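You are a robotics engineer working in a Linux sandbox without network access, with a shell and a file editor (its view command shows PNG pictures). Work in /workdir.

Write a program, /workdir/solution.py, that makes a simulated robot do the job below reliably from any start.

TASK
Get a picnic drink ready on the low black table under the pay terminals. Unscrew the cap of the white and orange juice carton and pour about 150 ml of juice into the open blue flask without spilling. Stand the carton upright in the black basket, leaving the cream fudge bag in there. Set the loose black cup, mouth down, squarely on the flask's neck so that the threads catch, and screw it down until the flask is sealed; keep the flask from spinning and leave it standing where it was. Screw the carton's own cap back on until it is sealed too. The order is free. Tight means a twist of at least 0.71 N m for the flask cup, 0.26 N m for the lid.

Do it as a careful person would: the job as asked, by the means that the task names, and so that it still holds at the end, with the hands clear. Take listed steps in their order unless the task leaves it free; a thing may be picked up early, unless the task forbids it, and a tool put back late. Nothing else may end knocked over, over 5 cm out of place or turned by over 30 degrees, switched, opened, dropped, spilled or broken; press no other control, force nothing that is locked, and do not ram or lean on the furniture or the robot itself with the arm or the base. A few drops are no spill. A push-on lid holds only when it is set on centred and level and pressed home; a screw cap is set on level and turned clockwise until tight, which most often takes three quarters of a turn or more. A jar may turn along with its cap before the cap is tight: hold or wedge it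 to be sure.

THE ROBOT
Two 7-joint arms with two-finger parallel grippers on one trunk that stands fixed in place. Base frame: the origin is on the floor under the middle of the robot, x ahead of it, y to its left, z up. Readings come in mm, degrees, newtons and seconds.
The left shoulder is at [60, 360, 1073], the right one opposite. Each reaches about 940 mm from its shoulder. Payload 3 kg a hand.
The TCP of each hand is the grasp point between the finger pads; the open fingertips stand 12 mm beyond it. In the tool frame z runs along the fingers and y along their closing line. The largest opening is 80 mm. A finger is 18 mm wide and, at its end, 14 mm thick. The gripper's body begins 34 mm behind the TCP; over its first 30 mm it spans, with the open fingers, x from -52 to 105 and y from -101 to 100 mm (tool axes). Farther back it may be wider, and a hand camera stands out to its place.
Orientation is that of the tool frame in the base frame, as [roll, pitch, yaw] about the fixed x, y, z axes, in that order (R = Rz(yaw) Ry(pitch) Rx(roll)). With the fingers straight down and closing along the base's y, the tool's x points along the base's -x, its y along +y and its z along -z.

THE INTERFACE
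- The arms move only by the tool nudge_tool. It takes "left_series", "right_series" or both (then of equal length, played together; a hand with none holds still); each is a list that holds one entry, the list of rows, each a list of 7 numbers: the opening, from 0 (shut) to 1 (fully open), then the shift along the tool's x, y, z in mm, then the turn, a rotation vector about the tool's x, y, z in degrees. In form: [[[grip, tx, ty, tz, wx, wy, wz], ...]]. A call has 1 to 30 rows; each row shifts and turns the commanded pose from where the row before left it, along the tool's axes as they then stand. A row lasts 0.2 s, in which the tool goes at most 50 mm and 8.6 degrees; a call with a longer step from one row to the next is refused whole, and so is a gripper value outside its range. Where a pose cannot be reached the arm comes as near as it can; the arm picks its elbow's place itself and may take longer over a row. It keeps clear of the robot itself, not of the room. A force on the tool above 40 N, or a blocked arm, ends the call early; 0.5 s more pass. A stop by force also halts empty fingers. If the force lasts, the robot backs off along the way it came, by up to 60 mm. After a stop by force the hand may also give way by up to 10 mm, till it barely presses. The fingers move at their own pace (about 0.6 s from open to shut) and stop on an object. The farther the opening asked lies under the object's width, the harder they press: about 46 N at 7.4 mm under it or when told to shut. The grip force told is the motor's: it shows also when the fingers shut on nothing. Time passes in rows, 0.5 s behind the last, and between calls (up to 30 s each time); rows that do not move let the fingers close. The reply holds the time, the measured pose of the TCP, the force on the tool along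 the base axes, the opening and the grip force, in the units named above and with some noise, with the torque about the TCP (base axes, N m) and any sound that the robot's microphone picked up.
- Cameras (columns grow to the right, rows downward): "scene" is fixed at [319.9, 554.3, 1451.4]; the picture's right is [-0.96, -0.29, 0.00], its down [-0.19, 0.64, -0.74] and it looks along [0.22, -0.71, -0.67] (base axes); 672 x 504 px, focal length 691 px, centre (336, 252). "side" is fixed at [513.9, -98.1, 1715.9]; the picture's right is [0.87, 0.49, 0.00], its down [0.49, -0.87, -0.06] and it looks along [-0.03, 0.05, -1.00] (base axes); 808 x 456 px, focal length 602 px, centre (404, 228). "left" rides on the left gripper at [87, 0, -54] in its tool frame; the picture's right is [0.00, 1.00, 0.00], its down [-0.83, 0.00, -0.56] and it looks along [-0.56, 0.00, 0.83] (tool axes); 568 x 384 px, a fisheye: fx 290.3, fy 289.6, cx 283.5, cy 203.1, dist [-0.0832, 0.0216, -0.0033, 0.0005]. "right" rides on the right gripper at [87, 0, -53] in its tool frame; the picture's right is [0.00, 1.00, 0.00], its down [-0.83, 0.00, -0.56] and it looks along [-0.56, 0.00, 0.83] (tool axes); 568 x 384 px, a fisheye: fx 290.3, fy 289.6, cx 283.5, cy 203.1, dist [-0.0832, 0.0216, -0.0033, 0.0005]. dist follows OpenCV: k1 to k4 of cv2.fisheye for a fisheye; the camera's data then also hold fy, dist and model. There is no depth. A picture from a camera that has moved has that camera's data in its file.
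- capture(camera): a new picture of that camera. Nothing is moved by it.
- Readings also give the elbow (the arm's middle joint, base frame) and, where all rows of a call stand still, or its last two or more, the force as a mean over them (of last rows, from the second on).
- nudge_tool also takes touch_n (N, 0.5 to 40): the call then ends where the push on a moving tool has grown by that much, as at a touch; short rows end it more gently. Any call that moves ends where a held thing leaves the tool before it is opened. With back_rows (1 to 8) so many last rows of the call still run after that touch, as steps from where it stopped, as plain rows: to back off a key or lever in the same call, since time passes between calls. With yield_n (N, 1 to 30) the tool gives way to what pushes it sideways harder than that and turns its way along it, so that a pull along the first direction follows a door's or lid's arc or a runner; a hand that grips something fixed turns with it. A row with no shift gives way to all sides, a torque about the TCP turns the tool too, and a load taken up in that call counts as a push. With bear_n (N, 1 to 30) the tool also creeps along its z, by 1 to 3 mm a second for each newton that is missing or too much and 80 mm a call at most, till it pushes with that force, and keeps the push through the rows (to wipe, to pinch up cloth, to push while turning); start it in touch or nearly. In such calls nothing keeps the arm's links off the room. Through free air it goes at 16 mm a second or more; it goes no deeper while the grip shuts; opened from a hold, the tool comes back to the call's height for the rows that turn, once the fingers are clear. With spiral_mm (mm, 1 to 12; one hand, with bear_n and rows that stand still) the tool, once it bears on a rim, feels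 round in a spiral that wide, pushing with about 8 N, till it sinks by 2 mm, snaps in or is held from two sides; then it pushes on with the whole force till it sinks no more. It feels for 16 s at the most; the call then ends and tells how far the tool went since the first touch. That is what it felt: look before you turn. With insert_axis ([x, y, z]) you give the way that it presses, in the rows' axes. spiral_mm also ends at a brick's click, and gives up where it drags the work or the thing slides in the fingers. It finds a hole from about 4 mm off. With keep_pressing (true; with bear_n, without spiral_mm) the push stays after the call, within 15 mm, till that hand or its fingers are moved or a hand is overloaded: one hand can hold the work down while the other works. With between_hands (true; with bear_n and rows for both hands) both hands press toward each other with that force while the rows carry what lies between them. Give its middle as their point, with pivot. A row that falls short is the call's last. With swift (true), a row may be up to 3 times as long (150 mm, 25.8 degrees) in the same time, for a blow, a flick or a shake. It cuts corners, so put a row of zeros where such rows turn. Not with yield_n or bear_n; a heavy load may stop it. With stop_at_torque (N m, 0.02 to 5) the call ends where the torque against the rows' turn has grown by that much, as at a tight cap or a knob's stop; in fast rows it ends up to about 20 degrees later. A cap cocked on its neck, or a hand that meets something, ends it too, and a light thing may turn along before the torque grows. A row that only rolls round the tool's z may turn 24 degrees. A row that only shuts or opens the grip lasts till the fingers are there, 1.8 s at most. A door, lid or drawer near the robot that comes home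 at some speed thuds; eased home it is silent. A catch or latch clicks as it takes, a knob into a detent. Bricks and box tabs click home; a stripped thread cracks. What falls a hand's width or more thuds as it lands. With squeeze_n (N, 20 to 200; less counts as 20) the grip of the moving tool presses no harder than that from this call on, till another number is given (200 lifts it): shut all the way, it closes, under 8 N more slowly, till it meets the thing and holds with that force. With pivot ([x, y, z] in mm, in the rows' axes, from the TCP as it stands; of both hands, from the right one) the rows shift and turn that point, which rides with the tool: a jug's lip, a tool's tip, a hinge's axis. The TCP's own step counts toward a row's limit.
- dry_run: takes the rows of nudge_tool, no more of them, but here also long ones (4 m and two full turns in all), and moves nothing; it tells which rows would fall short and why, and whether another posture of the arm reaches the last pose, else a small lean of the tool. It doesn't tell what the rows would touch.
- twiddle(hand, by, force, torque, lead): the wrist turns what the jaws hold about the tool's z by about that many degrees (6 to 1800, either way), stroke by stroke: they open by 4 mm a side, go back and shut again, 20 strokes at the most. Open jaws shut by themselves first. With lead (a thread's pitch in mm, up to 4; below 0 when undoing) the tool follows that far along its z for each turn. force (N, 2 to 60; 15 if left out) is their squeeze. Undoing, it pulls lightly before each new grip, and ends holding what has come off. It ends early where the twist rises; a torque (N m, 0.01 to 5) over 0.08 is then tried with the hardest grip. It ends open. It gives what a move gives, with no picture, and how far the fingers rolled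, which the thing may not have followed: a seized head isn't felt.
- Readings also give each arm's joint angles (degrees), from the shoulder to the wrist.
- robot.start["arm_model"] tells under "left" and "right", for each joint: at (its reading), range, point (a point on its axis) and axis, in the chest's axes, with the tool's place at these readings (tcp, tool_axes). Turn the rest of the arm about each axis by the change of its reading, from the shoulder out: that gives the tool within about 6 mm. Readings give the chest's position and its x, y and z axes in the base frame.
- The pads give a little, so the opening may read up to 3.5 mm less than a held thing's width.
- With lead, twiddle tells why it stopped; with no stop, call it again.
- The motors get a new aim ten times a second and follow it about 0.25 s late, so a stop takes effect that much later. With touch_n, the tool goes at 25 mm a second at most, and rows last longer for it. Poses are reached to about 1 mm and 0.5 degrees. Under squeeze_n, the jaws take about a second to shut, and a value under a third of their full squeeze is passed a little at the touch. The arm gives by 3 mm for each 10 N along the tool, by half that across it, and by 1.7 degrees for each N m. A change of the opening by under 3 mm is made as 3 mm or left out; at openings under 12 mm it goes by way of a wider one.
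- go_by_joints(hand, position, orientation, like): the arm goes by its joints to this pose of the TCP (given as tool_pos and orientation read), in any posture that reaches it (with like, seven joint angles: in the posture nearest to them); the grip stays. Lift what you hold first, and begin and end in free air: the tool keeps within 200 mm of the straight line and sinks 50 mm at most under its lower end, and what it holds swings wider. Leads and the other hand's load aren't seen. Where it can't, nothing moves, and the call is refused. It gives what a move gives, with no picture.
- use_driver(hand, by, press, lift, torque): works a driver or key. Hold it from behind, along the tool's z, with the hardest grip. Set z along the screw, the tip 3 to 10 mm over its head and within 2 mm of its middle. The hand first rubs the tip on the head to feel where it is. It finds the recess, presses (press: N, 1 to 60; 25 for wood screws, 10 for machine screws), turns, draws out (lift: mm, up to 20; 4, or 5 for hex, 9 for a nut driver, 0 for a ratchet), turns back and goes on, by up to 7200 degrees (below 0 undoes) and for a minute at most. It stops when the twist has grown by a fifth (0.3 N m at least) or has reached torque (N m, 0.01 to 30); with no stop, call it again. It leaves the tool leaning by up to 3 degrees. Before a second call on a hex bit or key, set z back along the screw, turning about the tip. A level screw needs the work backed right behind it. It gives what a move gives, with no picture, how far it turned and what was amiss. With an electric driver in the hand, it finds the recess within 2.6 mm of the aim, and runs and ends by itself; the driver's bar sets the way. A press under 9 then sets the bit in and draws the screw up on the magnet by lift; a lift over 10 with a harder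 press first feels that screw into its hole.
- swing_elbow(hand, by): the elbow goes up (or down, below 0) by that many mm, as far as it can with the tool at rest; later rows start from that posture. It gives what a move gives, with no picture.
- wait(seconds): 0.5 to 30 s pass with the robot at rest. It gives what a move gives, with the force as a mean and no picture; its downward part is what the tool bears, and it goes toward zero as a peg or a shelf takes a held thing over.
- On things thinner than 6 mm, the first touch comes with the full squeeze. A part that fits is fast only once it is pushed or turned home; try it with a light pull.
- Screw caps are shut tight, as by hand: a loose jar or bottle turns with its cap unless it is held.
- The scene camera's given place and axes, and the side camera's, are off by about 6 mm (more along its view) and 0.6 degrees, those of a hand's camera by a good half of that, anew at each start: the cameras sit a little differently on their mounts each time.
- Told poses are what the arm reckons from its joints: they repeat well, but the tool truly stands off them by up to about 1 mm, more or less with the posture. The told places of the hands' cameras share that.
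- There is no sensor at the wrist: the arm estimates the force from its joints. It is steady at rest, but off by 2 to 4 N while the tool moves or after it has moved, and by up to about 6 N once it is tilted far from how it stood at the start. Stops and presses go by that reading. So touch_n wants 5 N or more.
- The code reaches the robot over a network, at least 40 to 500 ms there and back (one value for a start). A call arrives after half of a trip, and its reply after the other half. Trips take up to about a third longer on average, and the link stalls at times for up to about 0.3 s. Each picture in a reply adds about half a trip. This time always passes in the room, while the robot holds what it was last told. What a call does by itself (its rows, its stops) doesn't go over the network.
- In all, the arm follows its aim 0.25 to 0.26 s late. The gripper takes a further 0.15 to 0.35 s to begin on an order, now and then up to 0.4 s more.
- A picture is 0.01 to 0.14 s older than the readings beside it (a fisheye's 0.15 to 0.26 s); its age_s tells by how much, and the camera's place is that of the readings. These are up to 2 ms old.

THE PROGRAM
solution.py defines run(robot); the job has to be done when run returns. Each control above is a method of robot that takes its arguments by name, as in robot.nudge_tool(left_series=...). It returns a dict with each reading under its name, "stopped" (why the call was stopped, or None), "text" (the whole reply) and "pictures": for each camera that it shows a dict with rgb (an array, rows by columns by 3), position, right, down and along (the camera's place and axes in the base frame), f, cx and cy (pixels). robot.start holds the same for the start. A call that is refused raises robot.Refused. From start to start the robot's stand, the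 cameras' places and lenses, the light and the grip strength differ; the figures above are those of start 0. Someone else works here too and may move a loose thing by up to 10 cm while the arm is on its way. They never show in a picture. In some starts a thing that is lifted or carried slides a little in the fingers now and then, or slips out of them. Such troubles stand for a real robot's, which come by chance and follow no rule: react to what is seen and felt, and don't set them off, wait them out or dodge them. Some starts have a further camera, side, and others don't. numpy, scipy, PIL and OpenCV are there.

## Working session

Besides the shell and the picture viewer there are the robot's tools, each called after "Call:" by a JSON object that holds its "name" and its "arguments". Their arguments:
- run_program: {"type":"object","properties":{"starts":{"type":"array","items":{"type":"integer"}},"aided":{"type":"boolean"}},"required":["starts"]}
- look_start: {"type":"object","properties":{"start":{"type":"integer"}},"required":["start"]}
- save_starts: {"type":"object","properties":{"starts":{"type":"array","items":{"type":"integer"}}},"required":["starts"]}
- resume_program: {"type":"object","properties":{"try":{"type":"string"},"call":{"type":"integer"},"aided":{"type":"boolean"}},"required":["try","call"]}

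Start 0 reads:
time_s: 0.0
left_tool_pos: [529.1, 157.9, 1104.7]
left_orientation: [180.0, 0.0, 179.9]
left_contact_force: [0.0, 0.0, 0.0]
left_moment: [0.0, 0.0, 0.0]
left_grip_width: 80.0
left_grip_force: 0.1
left_joint angles: [18.1, -7.8, 4.9, 122.5, 0.7, 65.3, 22.7]
left_elbow: [95.0, 340.9, 1397.2]
right_tool_pos: [444.0, -196.1, 1039.9]
right_orientation: [-180.0, -0.1, 179.9]
right_contact_force: [0.0, 0.0, 0.0]
right_moment: [0.0, 0.0, 0.0]
right_grip_width: 80.0
right_grip_force: 0.0
right_joint angles: [15.6, -20.6, 7.3, 145.1, 3.1, 55.4, 20.7]
right_elbow: [23.9, -359.0, 1398.0]
chest position: [0.1, 0.0, 1073.0]
chest axes: [[1.0, -0.0004, 0.0], [0.0004, 1.0, 0.0], [0.0, 0.0, 1.0]]
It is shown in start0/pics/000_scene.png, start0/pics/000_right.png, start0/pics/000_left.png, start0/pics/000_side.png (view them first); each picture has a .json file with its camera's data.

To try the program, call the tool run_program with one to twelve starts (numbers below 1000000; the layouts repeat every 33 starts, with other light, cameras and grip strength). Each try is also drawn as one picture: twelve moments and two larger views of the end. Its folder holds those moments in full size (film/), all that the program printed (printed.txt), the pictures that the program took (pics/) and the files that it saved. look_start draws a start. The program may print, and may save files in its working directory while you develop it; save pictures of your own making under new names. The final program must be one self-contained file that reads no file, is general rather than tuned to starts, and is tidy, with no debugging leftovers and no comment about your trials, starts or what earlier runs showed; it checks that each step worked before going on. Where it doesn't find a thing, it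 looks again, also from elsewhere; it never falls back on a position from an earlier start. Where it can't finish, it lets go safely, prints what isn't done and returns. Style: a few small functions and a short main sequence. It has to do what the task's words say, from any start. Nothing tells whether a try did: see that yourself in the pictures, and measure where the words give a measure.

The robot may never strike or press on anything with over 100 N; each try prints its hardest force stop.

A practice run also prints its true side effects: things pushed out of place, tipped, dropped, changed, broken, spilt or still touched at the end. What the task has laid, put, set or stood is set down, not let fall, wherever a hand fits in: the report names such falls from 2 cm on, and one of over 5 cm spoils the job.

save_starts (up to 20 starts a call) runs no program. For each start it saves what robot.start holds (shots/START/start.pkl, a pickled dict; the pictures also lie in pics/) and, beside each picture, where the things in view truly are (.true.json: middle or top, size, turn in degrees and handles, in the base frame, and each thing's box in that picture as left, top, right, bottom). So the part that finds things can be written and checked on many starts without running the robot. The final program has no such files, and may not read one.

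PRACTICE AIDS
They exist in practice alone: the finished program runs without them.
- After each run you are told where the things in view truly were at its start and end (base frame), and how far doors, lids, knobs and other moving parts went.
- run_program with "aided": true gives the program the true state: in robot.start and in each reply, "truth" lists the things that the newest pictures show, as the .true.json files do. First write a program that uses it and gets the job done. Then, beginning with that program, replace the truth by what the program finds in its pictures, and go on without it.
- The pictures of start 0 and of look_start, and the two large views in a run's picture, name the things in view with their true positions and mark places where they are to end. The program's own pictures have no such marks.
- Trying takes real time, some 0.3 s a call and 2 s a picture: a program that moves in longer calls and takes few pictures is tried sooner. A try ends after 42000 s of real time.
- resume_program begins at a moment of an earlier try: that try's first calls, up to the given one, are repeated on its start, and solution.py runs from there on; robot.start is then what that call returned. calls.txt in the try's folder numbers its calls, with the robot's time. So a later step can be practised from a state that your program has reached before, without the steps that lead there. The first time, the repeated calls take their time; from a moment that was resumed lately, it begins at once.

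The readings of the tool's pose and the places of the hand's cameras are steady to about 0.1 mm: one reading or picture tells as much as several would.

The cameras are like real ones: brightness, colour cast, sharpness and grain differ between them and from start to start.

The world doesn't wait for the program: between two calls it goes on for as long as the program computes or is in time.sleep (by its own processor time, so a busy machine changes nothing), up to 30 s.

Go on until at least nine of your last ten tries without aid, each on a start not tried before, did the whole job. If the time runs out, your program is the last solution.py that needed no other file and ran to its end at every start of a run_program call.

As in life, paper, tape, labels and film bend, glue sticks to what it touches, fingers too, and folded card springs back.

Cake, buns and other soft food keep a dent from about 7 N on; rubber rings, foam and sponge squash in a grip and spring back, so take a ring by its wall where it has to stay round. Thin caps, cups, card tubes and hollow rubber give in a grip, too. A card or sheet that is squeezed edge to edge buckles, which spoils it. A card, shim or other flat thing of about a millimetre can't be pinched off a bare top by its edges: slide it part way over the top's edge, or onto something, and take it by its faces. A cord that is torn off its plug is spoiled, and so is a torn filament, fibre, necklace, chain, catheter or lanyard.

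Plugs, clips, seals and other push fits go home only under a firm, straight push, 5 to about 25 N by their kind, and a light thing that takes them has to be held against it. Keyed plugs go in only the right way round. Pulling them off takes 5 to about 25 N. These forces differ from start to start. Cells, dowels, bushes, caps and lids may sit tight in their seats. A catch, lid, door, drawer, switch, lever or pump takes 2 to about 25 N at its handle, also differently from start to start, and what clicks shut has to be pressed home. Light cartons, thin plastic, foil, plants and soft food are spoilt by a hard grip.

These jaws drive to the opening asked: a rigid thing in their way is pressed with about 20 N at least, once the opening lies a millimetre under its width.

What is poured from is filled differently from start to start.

```bash
cd /workdir; ls -laR . | head -60; for f in start0/pics/*.json; do echo $f; cat $f; echo; done; nproc; free -g; python3 -c "import cv2, numpy, scipy, sys; print(cv2.__version__, numpy.__version__, scipy.__version__, sys.version)"
```

```text
.:
total 16
drwxr-xr-x  4 agent agent 4096 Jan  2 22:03 .
drwxr-xr-x 22 root  root  4096 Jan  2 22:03 ..
drwxr-xr-x  2 agent agent 4096 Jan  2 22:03 pics
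drwxr-xr-x  3 agent agent 4096 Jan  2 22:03 start0

./pics:
total 8
drwxr-xr-x 2 agent agent 4096 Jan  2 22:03 .
drwxr-xr-x 4 agent agent 4096 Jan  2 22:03 ..

./start0:
total 12
drwxr-xr-x 3 agent agent 4096 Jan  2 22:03 .
drwxr-xr-x 4 agent agent 4096 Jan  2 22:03 ..
drwxr-xr-x 2 agent agent 4096 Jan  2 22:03 pics

./start0/pics:
total 1644
drwxr-xr-x 2 agent agent   4096 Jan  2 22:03 .
drwxr-xr-x 3 agent agent   4096 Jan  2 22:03 ..
-rw-r--r-- 1 agent agent    270 Jan  1  1970 000_left.json
-rw-r--r-- 1 agent agent 318593 Jan  1  1970 000_left.png
-rw-r--r-- 1 agent agent    273 Jan  1  1970 000_right.json
-rw-r--r-- 1 agent agent 293181 Jan  1  1970 000_right.png
-rw-r--r-- 1 agent agent    196 Jan  1  1970 000_scene.json
-rw-r--r-- 1 agent agent 536090 Jan  1  1970 000_scene.png
-rw-r--r-- 1 agent agent    195 Jan  1  1970 000_side.json
-rw-r--r-- 1 agent agent 505734 Jan  1  1970 000_side.png
start0/pics/000_left.json
{"position": [442.3, 156.2, 1158.6], "right": [0.0007, 1.0, -0.0001], "down": [0.827, -0.0005, 0.5621], "along": [0.5621, -0.0004, -0.827], "f": 290.3, "cx": 283.5, "cy": 203.1, "fy": 289.6, "dist": [-0.0832, 0.0216, -0.0033, 0.0005], "model": "fisheye", "age_s": 0.203}
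start0/pics/000_right.json
{"position": [357.4, -195.1, 1093.0], "right": [0.0009, 1.0, -0.0008], "down": [0.8278, -0.0003, 0.5611], "along": [0.5611, -0.0011, -0.8278], "f": 290.3, "cx": 283.5, "cy": 203.1, "fy": 289.6, "dist": [-0.0832, 0.0216, -0.0033, 0.0005], "model": "fisheye", "age_s": 0.211}
start0/pics/000_scene.json
{"position": [319.9, 554.3, 1451.4], "right": [-0.9569, -0.2905, 0.0], "down": [-0.1946, 0.641, -0.7425], "along": [0.2157, -0.7104, -0.6699], "f": 691.0, "cx": 336.0, "cy": 252.0, "age_s": 0.037}
start0/pics/000_side.json
{"position": [513.9, -98.1, 1715.9], "right": [0.8727, 0.4883, 0.0], "down": [0.4875, -0.8712, -0.0578], "along": [-0.0282, 0.0505, -0.9983], "f": 601.6, "cx": 404.0, "cy": 228.0, "age_s": 0.022}
2
               total        used        free      shared  buff/cache   available
Mem:               3           0           3           0           0           3
Swap:              0           0           0
4.12.0 2.3.5 1.16.1 3.13.15 (main, Aug  5 2026, 12:25:43) [GCC 15.3.0]
```

View /workdir/start0/pics/000_scene.png

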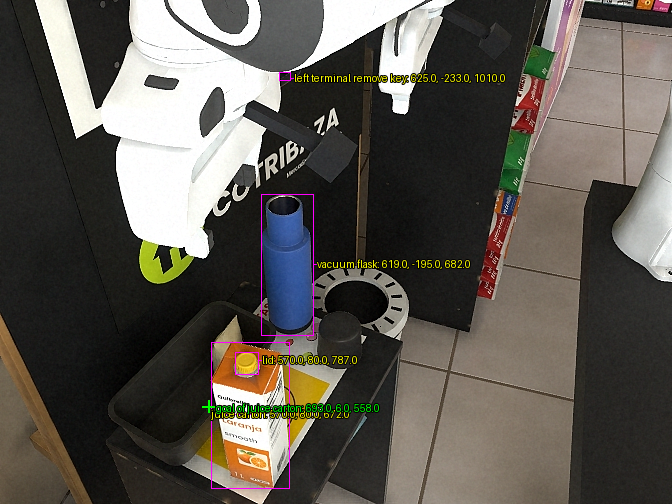

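View /workdir/start0/pics/000_side.png

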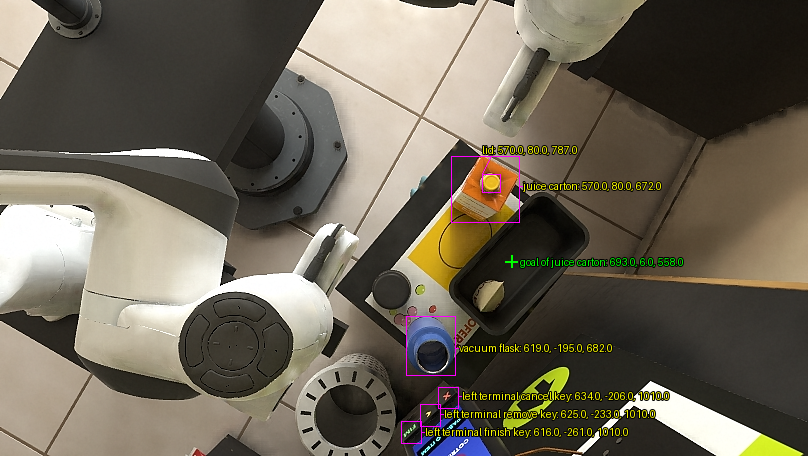

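View /workdir/start0/pics/000_left.png

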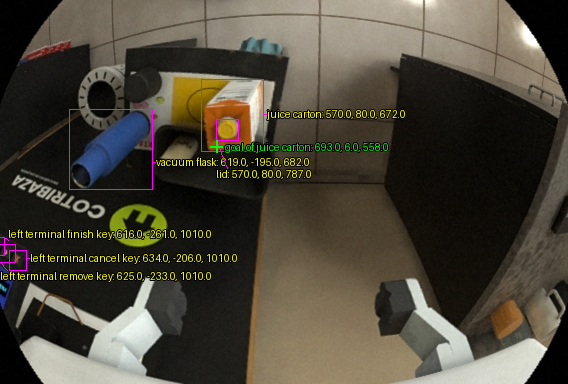

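View /workdir/start0/pics/000_right.png

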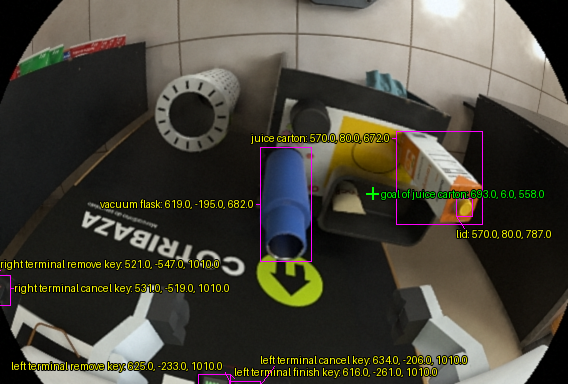

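Call:
{"name": "save_starts", "arguments": {"starts": [0,1,2,3,4,5,6,7,8,9,10,11,12,13,14,15,16,17,18,19]}}

```text
shots/0: start.pkl, pics/000_scene.true.json, pics/000_right.true.json, pics/000_left.true.json, pics/000_side.true.json
shots/1: start.pkl, pics/000_scene.true.json, pics/000_right.true.json, pics/000_left.true.json, pics/000_side.true.json
shots/2: start.pkl, pics/000_scene.true.json, pics/000_right.true.json, pics/000_left.true.json, pics/000_side.true.json
shots/3: start.pkl, pics/000_scene.true.json, pics/000_right.true.json, pics/000_left.true.json, pics/000_side.true.json
shots/4: start.pkl, pics/000_scene.true.json, pics/000_right.true.json, pics/000_left.true.json, pics/000_side.true.json
shots/5: start.pkl, pics/000_scene.true.json, pics/000_right.true.json, pics/000_left.true.json, pics/000_side.true.json
shots/6: start.pkl, pics/000_scene.true.json, pics/000_right.true.json, pics/000_left.true.json, pics/000_side.true.json
shots/7: start.pkl, pics/000_scene.true.json, pics/000_right.true.json, pics/000_left.true.json, pics/000_side.true.json
shots/8: start.pkl, pics/000_scene.true.json, pics/000_right.true.json, pics/000_left.true.json, pics/000_side.true.json
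shots/9: start.pkl, pics/000_scene.true.json, pics/000_right.true.json, pics/000_left.true.json, pics/000_side.true.json
shots/10: start.pkl, pics/000_scene.true.json, pics/000_right.true.json, pics/000_left.true.json, pics/000_side.true.json
shots/11: start.pkl, pics/000_scene.true.json, pics/000_right.true.json, pics/000_left.true.json, pics/000_side.true.json
shots/12: start.pkl, pics/000_scene.true.json, pics/000_right.true.json, pics/000_left.true.json, pics/000_side.true.json
shots/13: start.pkl, pics/000_scene.true.json, pics/000_right.true.json, pics/000_left.true.json, pics/000_side.true.json
shots/14: start.pkl, pics/000_scene.true.json, pics/000_right.true.json, pics/000_left.true.json, pics/000_side.true.json
shots/15: start.pkl, pics/000_scene.true.json, pics/000_right.true.json, pics/000_left.true.json, pics/000_side.true.json
shots/16: start.pkl, pics/000_scene.true.json, pics/000_right.true.json, pics/000_left.true.json, pics/000_side.true.json
shots/17: start.pkl, pics/000_scene.true.json, pics/000_right.true.json, pics/000_left.true.json, pics/000_side.true.json
shots/18: start.pkl, pics/000_scene.true.json, pics/000_right.true.json, pics/000_left.true.json, pics/000_side.true.json
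shots/19: start.pkl, pics/000_scene.true.json, pics/000_right.true.json, pics/000_left.true.json, pics/000_side.true.json
```

Call:
{"name": "save_starts", "arguments": {"starts": [20,21,22,23,24,25,26,27,28,29,30,31,32]}}

```text
shots/20: start.pkl, pics/000_scene.true.json, pics/000_right.true.json, pics/000_left.true.json, pics/000_side.true.json
shots/21: start.pkl, pics/000_scene.true.json, pics/000_right.true.json, pics/000_left.true.json, pics/000_side.true.json
shots/22: start.pkl, pics/000_scene.true.json, pics/000_right.true.json, pics/000_left.true.json, pics/000_side.true.json
shots/23: start.pkl, pics/000_scene.true.json, pics/000_right.true.json, pics/000_left.true.json, pics/000_side.true.json
shots/24: start.pkl, pics/000_scene.true.json, pics/000_right.true.json, pics/000_left.true.json, pics/000_side.true.json
shots/25: start.pkl, pics/000_scene.true.json, pics/000_right.true.json, pics/000_left.true.json, pics/000_side.true.json
shots/26: start.pkl, pics/000_scene.true.json, pics/000_right.true.json, pics/000_left.true.json, pics/000_side.true.json
shots/27: start.pkl, pics/000_scene.true.json, pics/000_right.true.json, pics/000_left.true.json, pics/000_side.true.json
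shots/28: start.pkl, pics/000_scene.true.json, pics/000_right.true.json, pics/000_left.true.json, pics/000_side.true.json
shots/29: start.pkl, pics/000_scene.true.json, pics/000_right.true.json, pics/000_left.true.json, pics/000_side.true.json
shots/30: start.pkl, pics/000_scene.true.json, pics/000_right.true.json, pics/000_left.true.json, pics/000_side.true.json
shots/31: start.pkl, pics/000_scene.true.json, pics/000_right.true.json, pics/000_left.true.json, pics/000_side.true.json
shots/32: start.pkl, pics/000_scene.true.json, pics/000_right.true.json, pics/000_left.true.json, pics/000_side.true.json
```

```bash
cd /workdir; ls shots/0 shots/0/pics; cat shots/0/pics/000_side.true.json; echo; cat shots/0/pics/000_left.true.json; echo; python3 -c "
import pickle, numpy as np
d=pickle.load(open('shots/0/start.pkl','rb'))
for k,v in d.items():
    if k=='pictures':
        for c,p in v.items(): print(c,{a:(b.shape if hasattr(b,'shape') else b) for a,b in p.items()})
    else: print(k,':',v)
"
```

```text
shots/0:
pics
start.pkl

shots/0/pics:
000_left.json
000_left.png
000_left.true.json
000_right.json
000_right.png
000_right.true.json
000_scene.json
000_scene.png
000_scene.true.json
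000_side.json
000_side.png
000_side.true.json
{"time_s": 0.0, "things": [{"name": "juice carton", "centre": [570.0, 80.0, 672.0], "size": [69.0, 69.0, 233.0], "yaw": 180.0, "tilt": 0, "foot_top_z": [556.0, 789.0], "box": [451, 156, 519, 222]}, {"name": "vacuum flask", "centre": [619.0, -195.0, 682.0], "size": [76.0, 76.0, 253.0], "yaw": 180.0, "tilt": 0, "foot_top_z": [556.0, 809.0], "box": [406, 316, 455, 375]}, {"name": "black plastic basket", "top": [693.0, 6.0, 558.0], "size": [200.0, 90.0], "yaw": -101.0}, {"name": "left terminal finish key", "centre": [616.0, -261.0, 1010.0], "handles": [[613.0, -260.0, 1011.0]], "moves": "slides", "axis": [0.92, -0.3, -0.26], "now": -0.0, "shut_open": [0.0, 3.0], "box": [401, 421, 421, 443]}, {"name": "left terminal remove key", "centre": [625.0, -233.0, 1010.0], "handles": [[622.0, -233.0, 1011.0]], "moves": "slides", "axis": [0.92, -0.3, -0.26], "now": -0.0, "shut_open": [0.0, 3.0], "box": [420, 404, 440, 426]}, {"name": "left terminal cancel key", "centre": [634.0, -206.0, 1010.0], "handles": [[631.0, -205.0, 1011.0]], "moves": "slides", "axis": [0.92, -0.3, -0.26], "now": -0.0, "shut_open": [0.0, 3.0], "box": [438, 387, 458, 408]}, {"name": "lid", "centre": [570.0, 80.0, 787.0], "size": [27.0, 27.0, 11.0], "yaw": 180.0, "tilt": 0, "foot_top_z": [781.0, 792.0], "box": [482, 174, 500, 192]}, {"name": "right terminal cancel key", "centre": [531.0, -519.0, 1010.0], "handles": [[528.0, -519.0, 1011.0]], "moves": "slides", "axis": [0.92, -0.3, -0.26], "now": -0.0, "shut_open": [0.0, 3.0]}, {"name": "right terminal remove key", "centre": [521.0, -547.0, 1010.0], "handles": [[519.0, -546.0, 1011.0]], "moves": "slides", "axis": [0.92, -0.3, -0.26], "now": -0.0, "shut_open": [0.0, 3.0]}]}
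{"time_s": 0.0, "things": [{"name": "juice carton", "centre": [570.0, 80.0, 672.0], "size": [69.0, 69.0, 233.0], "yaw": 180.0, "tilt": 0, "foot_top_z": [556.0, 789.0], "box": [201, 79, 263, 151]}, {"name": "vacuum flask", "centre": [619.0, -195.0, 682.0], "size": [76.0, 76.0, 253.0], "yaw": 180.0, "tilt": 0, "foot_top_z": [556.0, 809.0], "box": [69, 109, 152, 189]}, {"name": "black plastic basket", "top": [693.0, 6.0, 558.0], "size": [200.0, 90.0], "yaw": -101.0}, {"name": "left terminal finish key", "centre": [616.0, -261.0, 1010.0], "handles": [[613.0, -260.0, 1011.0]], "moves": "slides", "axis": [0.92, -0.3, -0.26], "now": -0.0, "shut_open": [0.0, 3.0], "box": [-11, 237, 4, 255]}, {"name": "left terminal remove key", "centre": [625.0, -233.0, 1010.0], "handles": [[622.0, -233.0, 1011.0]], "moves": "slides", "axis": [0.92, -0.3, -0.26], "now": -0.0, "shut_open": [0.0, 3.0], "box": [-1, 244, 15, 262]}, {"name": "left terminal cancel key", "centre": [634.0, -206.0, 1010.0], "handles": [[631.0, -205.0, 1011.0]], "moves": "slides", "axis": [0.92, -0.3, -0.26], "now": -0.0, "shut_open": [0.0, 3.0], "box": [9, 250, 26, 270]}, {"name": "lid", "centre": [570.0, 80.0, 787.0], "size": [27.0, 27.0, 11.0], "yaw": 180.0, "tilt": 0, "foot_top_z": [781.0, 792.0], "box": [216, 119, 238, 140]}, {"name": "right terminal cancel key", "centre": [531.0, -519.0, 1010.0], "handles": [[528.0, -519.0, 1011.0]], "moves": "slides", "axis": [0.92, -0.3, -0.26], "now": -0.0, "shut_open": [0.0, 3.0]}, {"name": "right terminal remove key", "centre": [521.0, -547.0, 1010.0], "handles": [[519.0, -546.0, 1011.0]], "moves": "slides", "axis": [0.92, -0.3, -0.26], "now": -0.0, "shut_open": [0.0, 3.0]}]}
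stopped : None
text : time_s: 0.0
left_tool_pos: [529.1, 157.9, 1104.7]
left_orientation: [180.0, 0.0, 179.9]
left_contact_force: [0.0, 0.0, 0.0]
left_moment: [0.0, 0.0, 0.0]
left_grip_width: 80.0
left_grip_force: 0.1
left_joint angles: [18.1, -7.8, 4.9, 122.5, 0.7, 65.3, 22.7]
left_elbow: [95.0, 340.9, 1397.2]
right_tool_pos: [444.0, -196.1, 1039.9]
right_orientation: [-180.0, -0.1, 179.9]
right_contact_force: [0.0, 0.0, 0.0]
right_moment: [0.0, 0.0, 0.0]
right_grip_width: 80.0
right_grip_force: 0.0
right_joint angles: [15.6, -20.6, 7.3, 145.1, 3.1, 55.4, 20.7]
right_elbow: [23.9, -359.0, 1398.0]
chest position: [0.1, 0.0, 1073.0]
chest axes: [[1.0, -0.0004, 0.0], [0.0004, 1.0, 0.0], [0.0, 0.0, 1.0]]
time_s : 0.0
left_tool_pos : [529.1, 157.9, 1104.7]
left_orientation : [180.0, 0.0, 179.9]
left_contact_force : [0.0, 0.0, 0.0]
left_moment : [0.0, 0.0, 0.0]
left_grip_width : 80.0
left_grip_force : 0.1
left_joint angles : [18.1, -7.8, 4.9, 122.5, 0.7, 65.3, 22.7]
left_elbow : [95.0, 340.9, 1397.2]
right_tool_pos : [444.0, -196.1, 1039.9]
right_orientation : [-180.0, -0.1, 179.9]
right_contact_force : [0.0, 0.0, 0.0]
right_moment : [0.0, 0.0, 0.0]
right_grip_width : 80.0
right_grip_force : 0.0
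right_joint angles : [15.6, -20.6, 7.3, 145.1, 3.1, 55.4, 20.7]
right_elbow : [23.9, -359.0, 1398.0]
chest position : [0.1, 0.0, 1073.0]
chest axes : [[1.0, -0.0004, 0.0], [0.0004, 1.0, 0.0], [0.0, 0.0, 1.0]]
scene {'position': (3,), 'right': (3,), 'down': (3,), 'along': (3,), 'f': 691.0, 'cx': 336.0, 'cy': 252.0, 'age_s': 0.037, 'rgb': (504, 672, 3)}
right {'position': (3,), 'right': (3,), 'down': (3,), 'along': (3,), 'f': 290.3, 'cx': 283.5, 'cy': 203.1, 'fy': 289.6, 'dist': (4,), 'model': 'fisheye', 'age_s': 0.211, 'rgb': (384, 568, 3)}
left {'position': (3,), 'right': (3,), 'down': (3,), 'along': (3,), 'f': 290.3, 'cx': 283.5, 'cy': 203.1, 'fy': 289.6, 'dist': (4,), 'model': 'fisheye', 'age_s': 0.203, 'rgb': (384, 568, 3)}
side {'position': (3,), 'right': (3,), 'down': (3,), 'along': (3,), 'f': 601.6, 'cx': 404.0, 'cy': 228.0, 'age_s': 0.022, 'rgb': (456, 808, 3)}
arm_model : {'left': {'at': [18.13, -7.76, 4.95, 122.46, 0.72, 65.27, 22.7], 'range': [[-164.0, 164.0], [-99.0, 99.0], [-164.0, 164.0], [6.0, 174.0], [-164.0, 164.0], [-33.0, 179.0], [-209.0, 119.0]], 'point': [[60.0, 360.0, 0.0], [60.0, 360.0, 0.0], [19.4, 373.3, 313.1], [94.6, 341.2, 324.2], [447.7, 192.1, 238.5], [447.7, 192.1, 238.5], [528.9, 158.1, 131.5]], 'axis': [[0.0, 0.0, -1.0], [0.3113, 0.9503, 0.0], [0.1284, -0.0421, -0.9908], [0.3913, 0.9202, 0.0116], [-0.8378, 0.351, 0.4182], [0.3865, 0.9223, 0.0003], [-0.0001, -0.0002, 1.0]], 'slides': [False, False, False, False, False, False, False], 'tcp': [528.9, 158.1, 31.5], 'tool_axes': [[-1.0, 0.0007, -0.0001], [0.0007, 1.0, 0.0002], [0.0001, 0.0002, -1.0]]}, 'right': {'at': [15.58, -20.59, 7.33, 145.13, 3.14, 55.43, 20.7], 'range': [[-164.0, 164.0], [-99.0, 99.0], [-164.0, 164.0], [6.0, 174.0], [-164.0, 164.0], [-33.0, 179.0], [-209.0, 119.0]], 'point':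 [[60.0, -360.0, 0.0], [60.0, -360.0, 0.0], [-47.1, -389.8, 295.8], [23.9, -359.1, 324.6], [361.7, -226.9, 174.0], [361.7, -226.9, 174.0], [443.9, -195.9, 66.9]], 'axis': [[0.0, 0.0, 1.0], [-0.2685, 0.9633, 0.0], [-0.3388, -0.0944, 0.9361], [-0.3814, 0.9233, -0.0449], [0.7697, 0.2903, -0.5686], [-0.3527, 0.9357, 0.0003], [-0.0015, -0.0003, -1.0]], 'slides': [False, False, False, False, False, False, False], 'tcp': [443.7, -195.9, -33.1], 'tool_axes': [[-1.0, 0.0008, 0.0015], [0.0008, 1.0, -0.0003], [-0.0015, -0.0003, -1.0]]}}
```

```bash
cd /workdir; mkdir -p dev; cat > dev/summ.py <<'E'
import pickle, json, glob, numpy as np
for s in range(33):
    d=pickle.load(open(f'shots/{s}/start.pkl','rb'))
    th={}
    for f in glob.glob(f'shots/{s}/pics/*.true.json'):
        for t in json.load(open(f))['things']: th[t['name']]=t
    g=lambda n,k: th.get(n,{}).get(k)
    print(s,'cart',g('juice carton','centre'),g('juice carton','size'),g('juice carton','yaw'),'flask',g('vacuum flask','centre'),g('vacuum flask','size'),'bask',g('black plastic basket','top'),g('black plastic basket','yaw'),'key',g('left terminal cancel key','centre'),g('left terminal cancel key','axis'), list(d['pictures'].keys())[3:], [n for n in th if 'key' not in n and n not in ('juice carton','vacuum flask','black plastic basket','lid')])
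for s in range(33):
    d=pickle.load(open(f'shots/{s}/start.pkl','rb'))
    print(s,d['left_tool_pos'],d['left_orientation'],d['right_tool_pos'],d['right_orientation'],d['chest position'] if 'chest position' in d else d.get('chest_position'), d['pictures']['scene']['position'], d['pictures']['left']['f'], d['pictures']['left']['rgb'].shape, d['pictures']['left'].get('model'))
E
python3 dev/summ.py
```

```text
0 cart [570.0, 80.0, 672.0] [69.0, 69.0, 233.0] 180.0 flask [619.0, -195.0, 682.0] [76.0, 76.0, 253.0] bask [693.0, 6.0, 558.0] -101.0 key [634.0, -206.0, 1010.0] [0.92, -0.3, -0.26] ['side'] []
1 cart [570.0, 180.0, 672.0] [69.0, 69.0, 233.0] 180.0 flask [619.0, -95.0, 682.0] [76.0, 76.0, 253.0] bask [693.0, 106.0, 558.0] -101.0 key [634.0, -106.0, 1010.0] [0.92, -0.3, -0.26] ['side'] []
2 cart [570.0, 130.0, 672.0] [69.0, 69.0, 233.0] -180.0 flask [619.0, -145.0, 682.0] [76.0, 76.0, 253.0] bask [693.0, 56.0, 558.0] -101.0 key [634.0, -156.0, 1010.0] [0.92, -0.3, -0.26] ['side'] []
3 cart [570.0, 80.0, 672.0] [69.0, 69.0, 233.0] 180.0 flask [619.0, -195.0, 682.0] [76.0, 76.0, 253.0] bask [693.0, 6.0, 558.0] -101.0 key [634.0, -206.0, 1010.0] [0.92, -0.3, -0.26] ['side'] []
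4 cart [570.0, 180.0, 672.0] [69.0, 69.0, 233.0] 180.0 flask [619.0, -95.0, 682.0] [76.0, 76.0, 253.0] bask [693.0, 106.0, 558.0] -101.0 key [634.0, -106.0, 1010.0] [0.92, -0.3, -0.26] ['side'] []
5 cart [570.0, 130.0, 672.0] [69.0, 69.0, 233.0] -180.0 flask [619.0, -145.0, 682.0] [76.0, 76.0, 253.0] bask [693.0, 56.0, 558.0] -101.0 key [634.0, -156.0, 1010.0] [0.92, -0.3, -0.26] ['side'] []
6 cart [570.0, 80.0, 672.0] [69.0, 69.0, 233.0] 180.0 flask [619.0, -195.0, 682.0] [76.0, 76.0, 253.0] bask [693.0, 6.0, 558.0] -101.0 key [634.0, -206.0, 1010.0] [0.92, -0.3, -0.26] ['side'] []
7 cart [570.0, 180.0, 672.0] [69.0, 69.0, 233.0] 180.0 flask [619.0, -95.0, 682.0] [76.0, 76.0, 253.0] bask [693.0, 106.0, 558.0] -101.0 key [634.0, -106.0, 1010.0] [0.92, -0.3, -0.26] ['side'] []
8 cart [570.0, 130.0, 672.0] [69.0, 69.0, 233.0] 180.0 flask [619.0, -145.0, 682.0] [76.0, 76.0, 253.0] bask [693.0, 56.0, 558.0] -101.0 key [634.0, -156.0, 1010.0] [0.92, -0.3, -0.26] ['side'] []
9 cart [570.0, 80.0, 672.0] [69.0, 69.0, 233.0] 180.0 flask [619.0, -195.0, 682.0] [76.0, 76.0, 253.0] bask [693.0, 6.0, 558.0] -101.0 key [634.0, -206.0, 1010.0] [0.92, -0.3, -0.26] ['side'] []
10 cart [570.0, 180.0, 672.0] [69.0, 69.0, 233.0] 180.0 flask [619.0, -95.0, 682.0] [76.0, 76.0, 253.0] bask [693.0, 106.0, 558.0] -101.0 key [634.0, -106.0, 1010.0] [0.92, -0.3, -0.26] ['side'] []
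11 cart [570.0, 130.0, 672.0] [69.0, 69.0, 233.0] 180.0 flask [619.0, -145.0, 682.0] [76.0, 76.0, 253.0] bask [693.0, 56.0, 558.0] -101.0 key [634.0, -156.0, 1010.0] [0.92, -0.3, -0.26] ['side'] []
12 cart [570.0, 80.0, 672.0] [69.0, 69.0, 233.0] -180.0 flask [619.0, -195.0, 682.0] [76.0, 76.0, 253.0] bask [693.0, 6.0, 558.0] -101.0 key [634.0, -206.0, 1010.0] [0.92, -0.3, -0.26] ['side'] []
13 cart [570.0, 180.0, 672.0] [69.0, 69.0, 233.0] 180.0 flask [619.0, -95.0, 682.0] [76.0, 76.0, 253.0] bask [693.0, 106.0, 558.0] -101.0 key [634.0, -106.0, 1010.0] [0.92, -0.3, -0.26] ['side'] []
14 cart [570.0, 130.0, 672.0] [69.0, 69.0, 233.0] -180.0 flask [619.0, -145.0, 682.0] [76.0, 76.0, 253.0] bask [693.0, 56.0, 558.0] -101.0 key [634.0, -156.0, 1010.0] [0.92, -0.3, -0.26] ['side'] []
15 cart [570.0, 80.0, 672.0] [69.0, 69.0, 233.0] -180.0 flask [619.0, -195.0, 682.0] [76.0, 76.0, 253.0] bask [693.0, 6.0, 558.0] -101.0 key [634.0, -206.0, 1010.0] [0.92, -0.3, -0.26] ['side'] []
16 cart [570.0, 180.0, 672.0] [69.0, 69.0, 233.0] 180.0 flask [619.0, -95.0, 682.0] [76.0, 76.0, 253.0] bask [693.0, 106.0, 558.0] -101.0 key [634.0, -106.0, 1010.0] [0.92, -0.3, -0.26] ['side'] []
17 cart [570.0, 130.0, 672.0] [69.0, 69.0, 233.0] 180.0 flask [619.0, -145.0, 682.0] [76.0, 76.0, 253.0] bask [693.0, 56.0, 558.0] -101.0 key [634.0, -156.0, 1010.0] [0.92, -0.3, -0.26] ['side'] []
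18 cart [570.0, 80.0, 672.0] [69.0, 69.0, 233.0] 180.0 flask [619.0, -195.0, 682.0] [76.0, 76.0, 253.0] bask [693.0, 6.0, 558.0] -101.0 key [634.0, -206.0, 1010.0] [0.92, -0.3, -0.26] ['side'] []
19 cart [570.0, 180.0, 672.0] [69.0, 69.0, 233.0] 180.0 flask [619.0, -95.0, 682.0] [76.0, 76.0, 253.0] bask [693.0, 106.0, 558.0] -101.0 key [634.0, -106.0, 1010.0] [0.92, -0.3, -0.26] ['side'] []
20 cart [570.0, 130.0, 672.0] [69.0, 69.0, 233.0] -180.0 flask [619.0, -145.0, 682.0] [76.0, 76.0, 253.0] bask [693.0, 56.0, 558.0] -101.0 key [634.0, -156.0, 1010.0] [0.92, -0.3, -0.26] ['side'] []
21 cart [570.0, 80.0, 672.0] [69.0, 69.0, 233.0] 180.0 flask [619.0, -195.0, 682.0] [76.0, 76.0, 253.0] bask [693.0, 6.0, 558.0] -101.0 key [634.0, -206.0, 1010.0] [0.92, -0.3, -0.26] ['side'] []
22 cart [570.0, 180.0, 672.0] [69.0, 69.0, 233.0] 180.0 flask [619.0, -95.0, 682.0] [76.0, 76.0, 253.0] bask [693.0, 106.0, 558.0] -101.0 key [634.0, -106.0, 1010.0] [0.92, -0.3, -0.26] ['side'] []
23 cart [570.0, 130.0, 672.0] [69.0, 69.0, 233.0] 180.0 flask [619.0, -145.0, 682.0] [76.0, 76.0, 253.0] bask [693.0, 56.0, 558.0] -101.0 key [634.0, -156.0, 1010.0] [0.92, -0.3, -0.26] ['side'] []
24 cart [570.0, 180.0, 672.0] [69.0, 69.0, 233.0] 180.0 flask [619.0, -95.0, 682.0] [76.0, 76.0, 253.0] bask [693.0, 106.0, 558.0] -101.0 key [634.0, -106.0, 1010.0] [0.92, -0.3, -0.26] ['side'] []
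25 cart [570.0, 130.0, 672.0] [69.0, 69.0, 233.0] 180.0 flask [619.0, -145.0, 682.0] [76.0, 76.0, 253.0] bask [693.0, 56.0, 558.0] -101.0 key [634.0, -156.0, 1010.0] [0.92, -0.3, -0.26] ['side'] []
26 cart [570.0, 180.0, 672.0] [69.0, 69.0, 233.0] 180.0 flask [619.0, -95.0, 682.0] [76.0, 76.0, 253.0] bask [693.0, 106.0, 558.0] -101.0 key [634.0, -106.0, 1010.0] [0.92, -0.3, -0.26] ['side'] []
27 cart [570.0, 130.0, 672.0] [69.0, 69.0, 233.0] -180.0 flask [619.0, -145.0, 682.0] [76.0, 76.0, 253.0] bask [693.0, 56.0, 558.0] -101.0 key [634.0, -156.0, 1010.0] [0.92, -0.3, -0.26] ['side'] []
28 cart [570.0, 130.0, 672.0] [69.0, 69.0, 233.0] 180.0 flask [619.0, -145.0, 682.0] [76.0, 76.0, 253.0] bask [693.0, 56.0, 558.0] -101.0 key [634.0, -156.0, 1010.0] [0.92, -0.3, -0.26] ['side'] []
29 cart [570.0, 130.0, 672.0] [69.0, 69.0, 233.0] 180.0 flask [619.0, -145.0, 682.0] [76.0, 76.0, 253.0] bask [693.0, 56.0, 558.0] -101.0 key [634.0, -156.0, 1010.0] [0.92, -0.3, -0.26] ['side'] []
30 cart [570.0, 130.0, 672.0] [69.0, 69.0, 233.0] 180.0 flask [619.0, -145.0, 682.0] [76.0, 76.0, 253.0] bask [693.0, 56.0, 558.0] -101.0 key [634.0, -156.0, 1010.0] [0.92, -0.3, -0.26] ['side'] []
31 cart [570.0, 130.0, 672.0] [69.0, 69.0, 233.0] 180.0 flask [619.0, -145.0, 682.0] [76.0, 76.0, 253.0] bask [693.0, 56.0, 558.0] -101.0 key [634.0, -156.0, 1010.0] [0.92, -0.3, -0.26] ['side'] []
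32 cart [570.0, 130.0, 672.0] [69.0, 69.0, 233.0] 180.0 flask [619.0, -145.0, 682.0] [76.0, 76.0, 253.0] bask [693.0, 56.0, 558.0] -101.0 key [634.0, -156.0, 1010.0] [0.92, -0.3, -0.26] ['side'] []
0 [529.1, 157.9, 1104.7] [180.0, 0.0, 179.9] [444.0, -196.1, 1039.9] [-180.0, -0.1, 179.9] [0.1, 0.0, 1073.0] [ 319.9  554.3 1451.4] 290.3 (384, 568, 3) fisheye
1 [592.3, 253.8, 1134.2] [-180.0, 0.0, 180.0] [456.2, -163.9, 1061.9] [179.9, 0.0, -180.0] [0.0, -0.0, 1073.1] [ 174.3  633.9 1396.6] 290.3 (384, 568, 3) fisheye
2 [576.4, 280.9, 1099.5] [-180.0, 0.0, 180.0] [526.3, -246.5, 1042.7] [-180.0, 0.1, -179.9] [-0.2, 0.0, 1072.9] [ 252.5  915.8 1623.1] 290.3 (384, 568, 3) fisheye
3 [491.1, 153.5, 1060.1] [-180.0, 0.0, -179.9] [467.7, -221.3, 1118.0] [180.0, 0.0, -180.0] [0.1, -0.1, 1073.0] [ 114.2 -556.7 1419.9] 290.3 (384, 568, 3) fisheye
4 [499.7, 316.4, 1112.6] [-180.0, 0.0, 179.9] [599.8, -167.3, 1120.6] [-179.9, 0.0, -179.9] [0.0, 0.2, 1073.0] [ 117.1  637.8 1366.6] 290.3 (384, 568, 3) fisheye
5 [633.7, 274.1, 1054.9] [-179.9, 0.0, 179.9] [557.6, -311.1, 1067.9] [-180.0, 0.0, 180.0] [0.0, -0.1, 1073.0] [ 302.6 -615.  1458.7] 290.3 (384, 568, 3) fisheye
6 [594.8, 137.7, 1093.3] [-180.0, -0.1, 180.0] [498.6, -254.9, 1051.7] [179.9, 0.0, 179.8] [-0.0, 0.0, 1072.9] [  75.1 -673.1 1287. ] 290.3 (384, 568, 3) fisheye
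7 [601.8, 288.4, 1134.8] [179.9, 0.0, 179.9] [513.4, -161.2, 1139.6] [180.0, 0.0, -180.0] [-0.2, -0.0, 1073.0] [ 227.2  575.2 1487.1] 290.3 (384, 568, 3) fisheye
8 [569.3, 265.7, 1143.0] [-179.9, 0.1, -180.0] [509.3, -198.7, 1066.4] [180.0, 0.0, -180.0] [0.0, -0.1, 1073.1] [ -41.2  913.2 1463.8] 290.3 (384, 568, 3) fisheye
9 [662.9, 137.9, 1091.3] [-180.0, 0.1, -180.0] [610.0, -328.2, 1088.6] [180.0, 0.0, -180.0] [-0.1, 0.1, 1072.8] [ 266.  -638.6 1510.1] 290.3 (384, 568, 3) fisheye
10 [582.3, 303.0, 1058.9] [-180.0, 0.0, 179.9] [526.3, -175.2, 1062.4] [-180.0, 0.0, -180.0] [0.2, -0.0, 1073.0] [ 138.6  687.2 1316.6] 290.3 (384, 568, 3) fisheye
11 [596.8, 286.1, 1084.5] [180.0, 0.0, -180.0] [544.7, -225.4, 1133.4] [180.0, 0.0, -180.0] [-0.2, 0.0, 1073.0] [ 200.5 -564.5 1385.3] 290.3 (384, 568, 3) fisheye
12 [572.2, 138.8, 1099.7] [-179.9, 0.1, -179.9] [480.1, -249.2, 1088.9] [-179.9, 0.0, -179.9] [0.0, -0.0, 1072.9] [ 945.3  296.4 1520.8] 290.3 (384, 568, 3) fisheye
13 [505.9, 299.7, 1090.5] [-180.0, 0.0, -180.0] [535.9, -156.1, 1069.6] [-179.9, 0.0, 179.9] [0.2, 0.2, 1073.1] [ 892.3  436.7 1533. ] 290.3 (384, 568, 3) fisheye
14 [485.2, 249.7, 1086.0] [-180.0, 0.0, 179.9] [543.3, -272.6, 1146.6] [-180.0, 0.0, -180.0] [-0.1, -0.1, 1073.0] [ 122.2 -619.3 1342.4] 290.3 (384, 568, 3) fisheye
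15 [620.0, 214.4, 1099.7] [180.0, 0.0, 180.0] [558.8, -351.6, 1064.8] [180.0, 0.0, 180.0] [-0.0, 0.0, 1073.0] [ 198.7 -675.6 1400.1] 290.3 (384, 568, 3) fisheye
16 [585.7, 319.1, 1099.6] [180.0, 0.0, 180.0] [587.2, -208.4, 1112.6] [-180.0, 0.0, -180.0] [-0.0, 0.0, 1073.1] [ 185.8  626.5 1415.8] 290.3 (384, 568, 3) fisheye
17 [616.1, 301.3, 1110.7] [-180.0, 0.0, -179.9] [553.6, -241.0, 1139.9] [-180.0, 0.1, 180.0] [0.1, 0.1, 1073.1] [ 265.2  693.  1336.5] 290.3 (384, 568, 3) fisheye
18 [546.6, 118.2, 1102.7] [180.0, 0.0, 179.9] [560.6, -375.7, 1053.9] [-180.0, 0.1, 179.9] [0.1, 0.2, 1073.1] [  42.7 -701.2 1370.5] 290.3 (384, 568, 3) fisheye
19 [564.0, 357.5, 1046.1] [180.0, 0.0, -180.0] [581.9, -203.3, 1130.9] [180.0, 0.0, 179.9] [-0.2, 0.1, 1072.9] [ 134.1  667.8 1346.7] 290.3 (384, 568, 3) fisheye
20 [475.2, 211.9, 1104.1] [-180.0, 0.0, -180.0] [613.2, -286.3, 1065.8] [179.9, 0.0, 180.0] [-0.2, 0.1, 1073.0] [  46.3 -644.7 1293.9] 290.3 (384, 568, 3) fisheye
21 [526.6, 156.0, 1095.3] [-180.0, -0.1, -180.0] [474.7, -274.8, 1070.3] [180.0, 0.0, 180.0] [0.2, 0.1, 1072.9] [  46.6 -908.8 1593. ] 290.3 (384, 568, 3) fisheye
22 [579.6, 252.6, 1100.5] [180.0, 0.0, 180.0] [517.1, -134.9, 1071.8] [179.9, 0.0, 179.8] [0.0, 0.0, 1073.1] [ 153.4  638.6 1384.3] 290.3 (384, 568, 3) fisheye
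23 [508.2, 189.9, 1108.7] [-180.0, 0.1, -180.0] [521.9, -276.1, 1127.9] [-180.0, 0.0, 179.9] [0.0, -0.0, 1073.0] [ 147.1 -917.9 1647. ] 290.3 (384, 568, 3) fisheye
24 [521.0, 290.4, 1074.6] [-179.9, 0.0, -179.8] [464.4, -141.2, 1115.8] [-180.0, 0.0, 180.0] [-0.2, -0.1, 1073.1] [ 106.2 -510.3 1330. ] 290.3 (384, 568, 3) fisheye
25 [487.4, 249.5, 1106.7] [-180.0, 0.0, 179.9] [572.3, -209.9, 1068.8] [180.0, 0.0, -180.0] [-0.2, -0.0, 1073.0] [ 230.8 -541.8 1442. ] 290.3 (384, 568, 3) fisheye
26 [463.1, 233.1, 1059.6] [179.9, -0.1, -180.0] [524.0, -133.1, 1109.3] [-180.0, 0.0, -180.0] [0.1, 0.1, 1073.0] [ 470.4  772.6 1330.1] 290.3 (384, 568, 3) fisheye
27 [500.5, 188.5, 1091.1] [-180.0, 0.1, -179.8] [614.9, -282.3, 1116.4] [179.9, 0.1, -180.0] [-0.1, 0.1, 1073.0] [  46.2 -852.1 1671. ] 290.3 (384, 568, 3) fisheye
28 [481.6, 227.1, 1148.1] [-180.0, 0.0, 179.9] [606.7, -308.0, 1144.1] [-179.9, -0.1, 179.9] [0.0, 0.0, 1073.0] [ 914.   469.5 1454.3] 290.3 (384, 568, 3) fisheye
29 [647.7, 231.2, 1056.3] [-180.0, 0.0, 179.9] [574.0, -252.1, 1095.6] [-180.0, 0.0, 180.0] [0.0, 0.2, 1073.2] [ 203.2 -547.1 1467.7] 290.3 (384, 568, 3) fisheye
30 [600.4, 195.2, 1128.8] [180.0, 0.1, 179.9] [629.3, -276.9, 1132.6] [180.0, 0.0, 179.9] [-0.1, 0.1, 1073.2] [ 154.6 -725.5 1283.3] 290.3 (384, 568, 3) fisheye
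31 [599.9, 233.4, 1056.0] [-180.0, 0.0, 179.9] [459.1, -156.0, 1103.2] [180.0, 0.0, 180.0] [0.1, -0.1, 1073.0] [ 198.9 -497.2 1459.4] 290.3 (384, 568, 3) fisheye
32 [649.9, 242.0, 1141.0] [180.0, 0.0, 179.9] [574.2, -245.0, 1063.2] [180.0, 0.0, 179.9] [0.0, -0.0, 1073.0] [ 311.4  564.7 1481.1] 290.3 (384, 568, 3) fisheye
```

```bash
cd /workdir; cat > dev/mont.py <<'E'
import pickle, sys, numpy as np, cv2
def mont(ims, cols, w=None):
    h=max(i.shape[0] for i in ims); w=max(i.shape[1] for i in ims)
    rows=(len(ims)+cols-1)//cols
    M=np.zeros((rows*h,cols*w,3),np.uint8)
    for k,i in enumerate(ims):
        M[(k//cols)*h:(k//cols)*h+i.shape[0],(k%cols)*w:(k%cols)*w+i.shape[1]]=i
    return M
if __name__=='__main__':
    cam=sys.argv[1]; ss=[int(a) for a in sys.argv[2].split(',')]
    ims=[]
    for s in ss:
        d=pickle.load(open(f'shots/{s}/start.pkl','rb'))
        im=d['pictures'][cam]['rgb'][:,:,::-1].copy()
        cv2.putText(im,str(s),(5,20),0,0.7,(0,255,0),2)
        ims.append(im)
    cv2.imwrite(sys.argv[3],mont(ims,3))
E
python3 dev/mont.py scene 1,2,3,5,6,8,12,13,21 dev/m1.png; python3 dev/mont.py right 1,2,3,4,5,6,7,8,9 dev/m2.png
```

```text
(no output)
```

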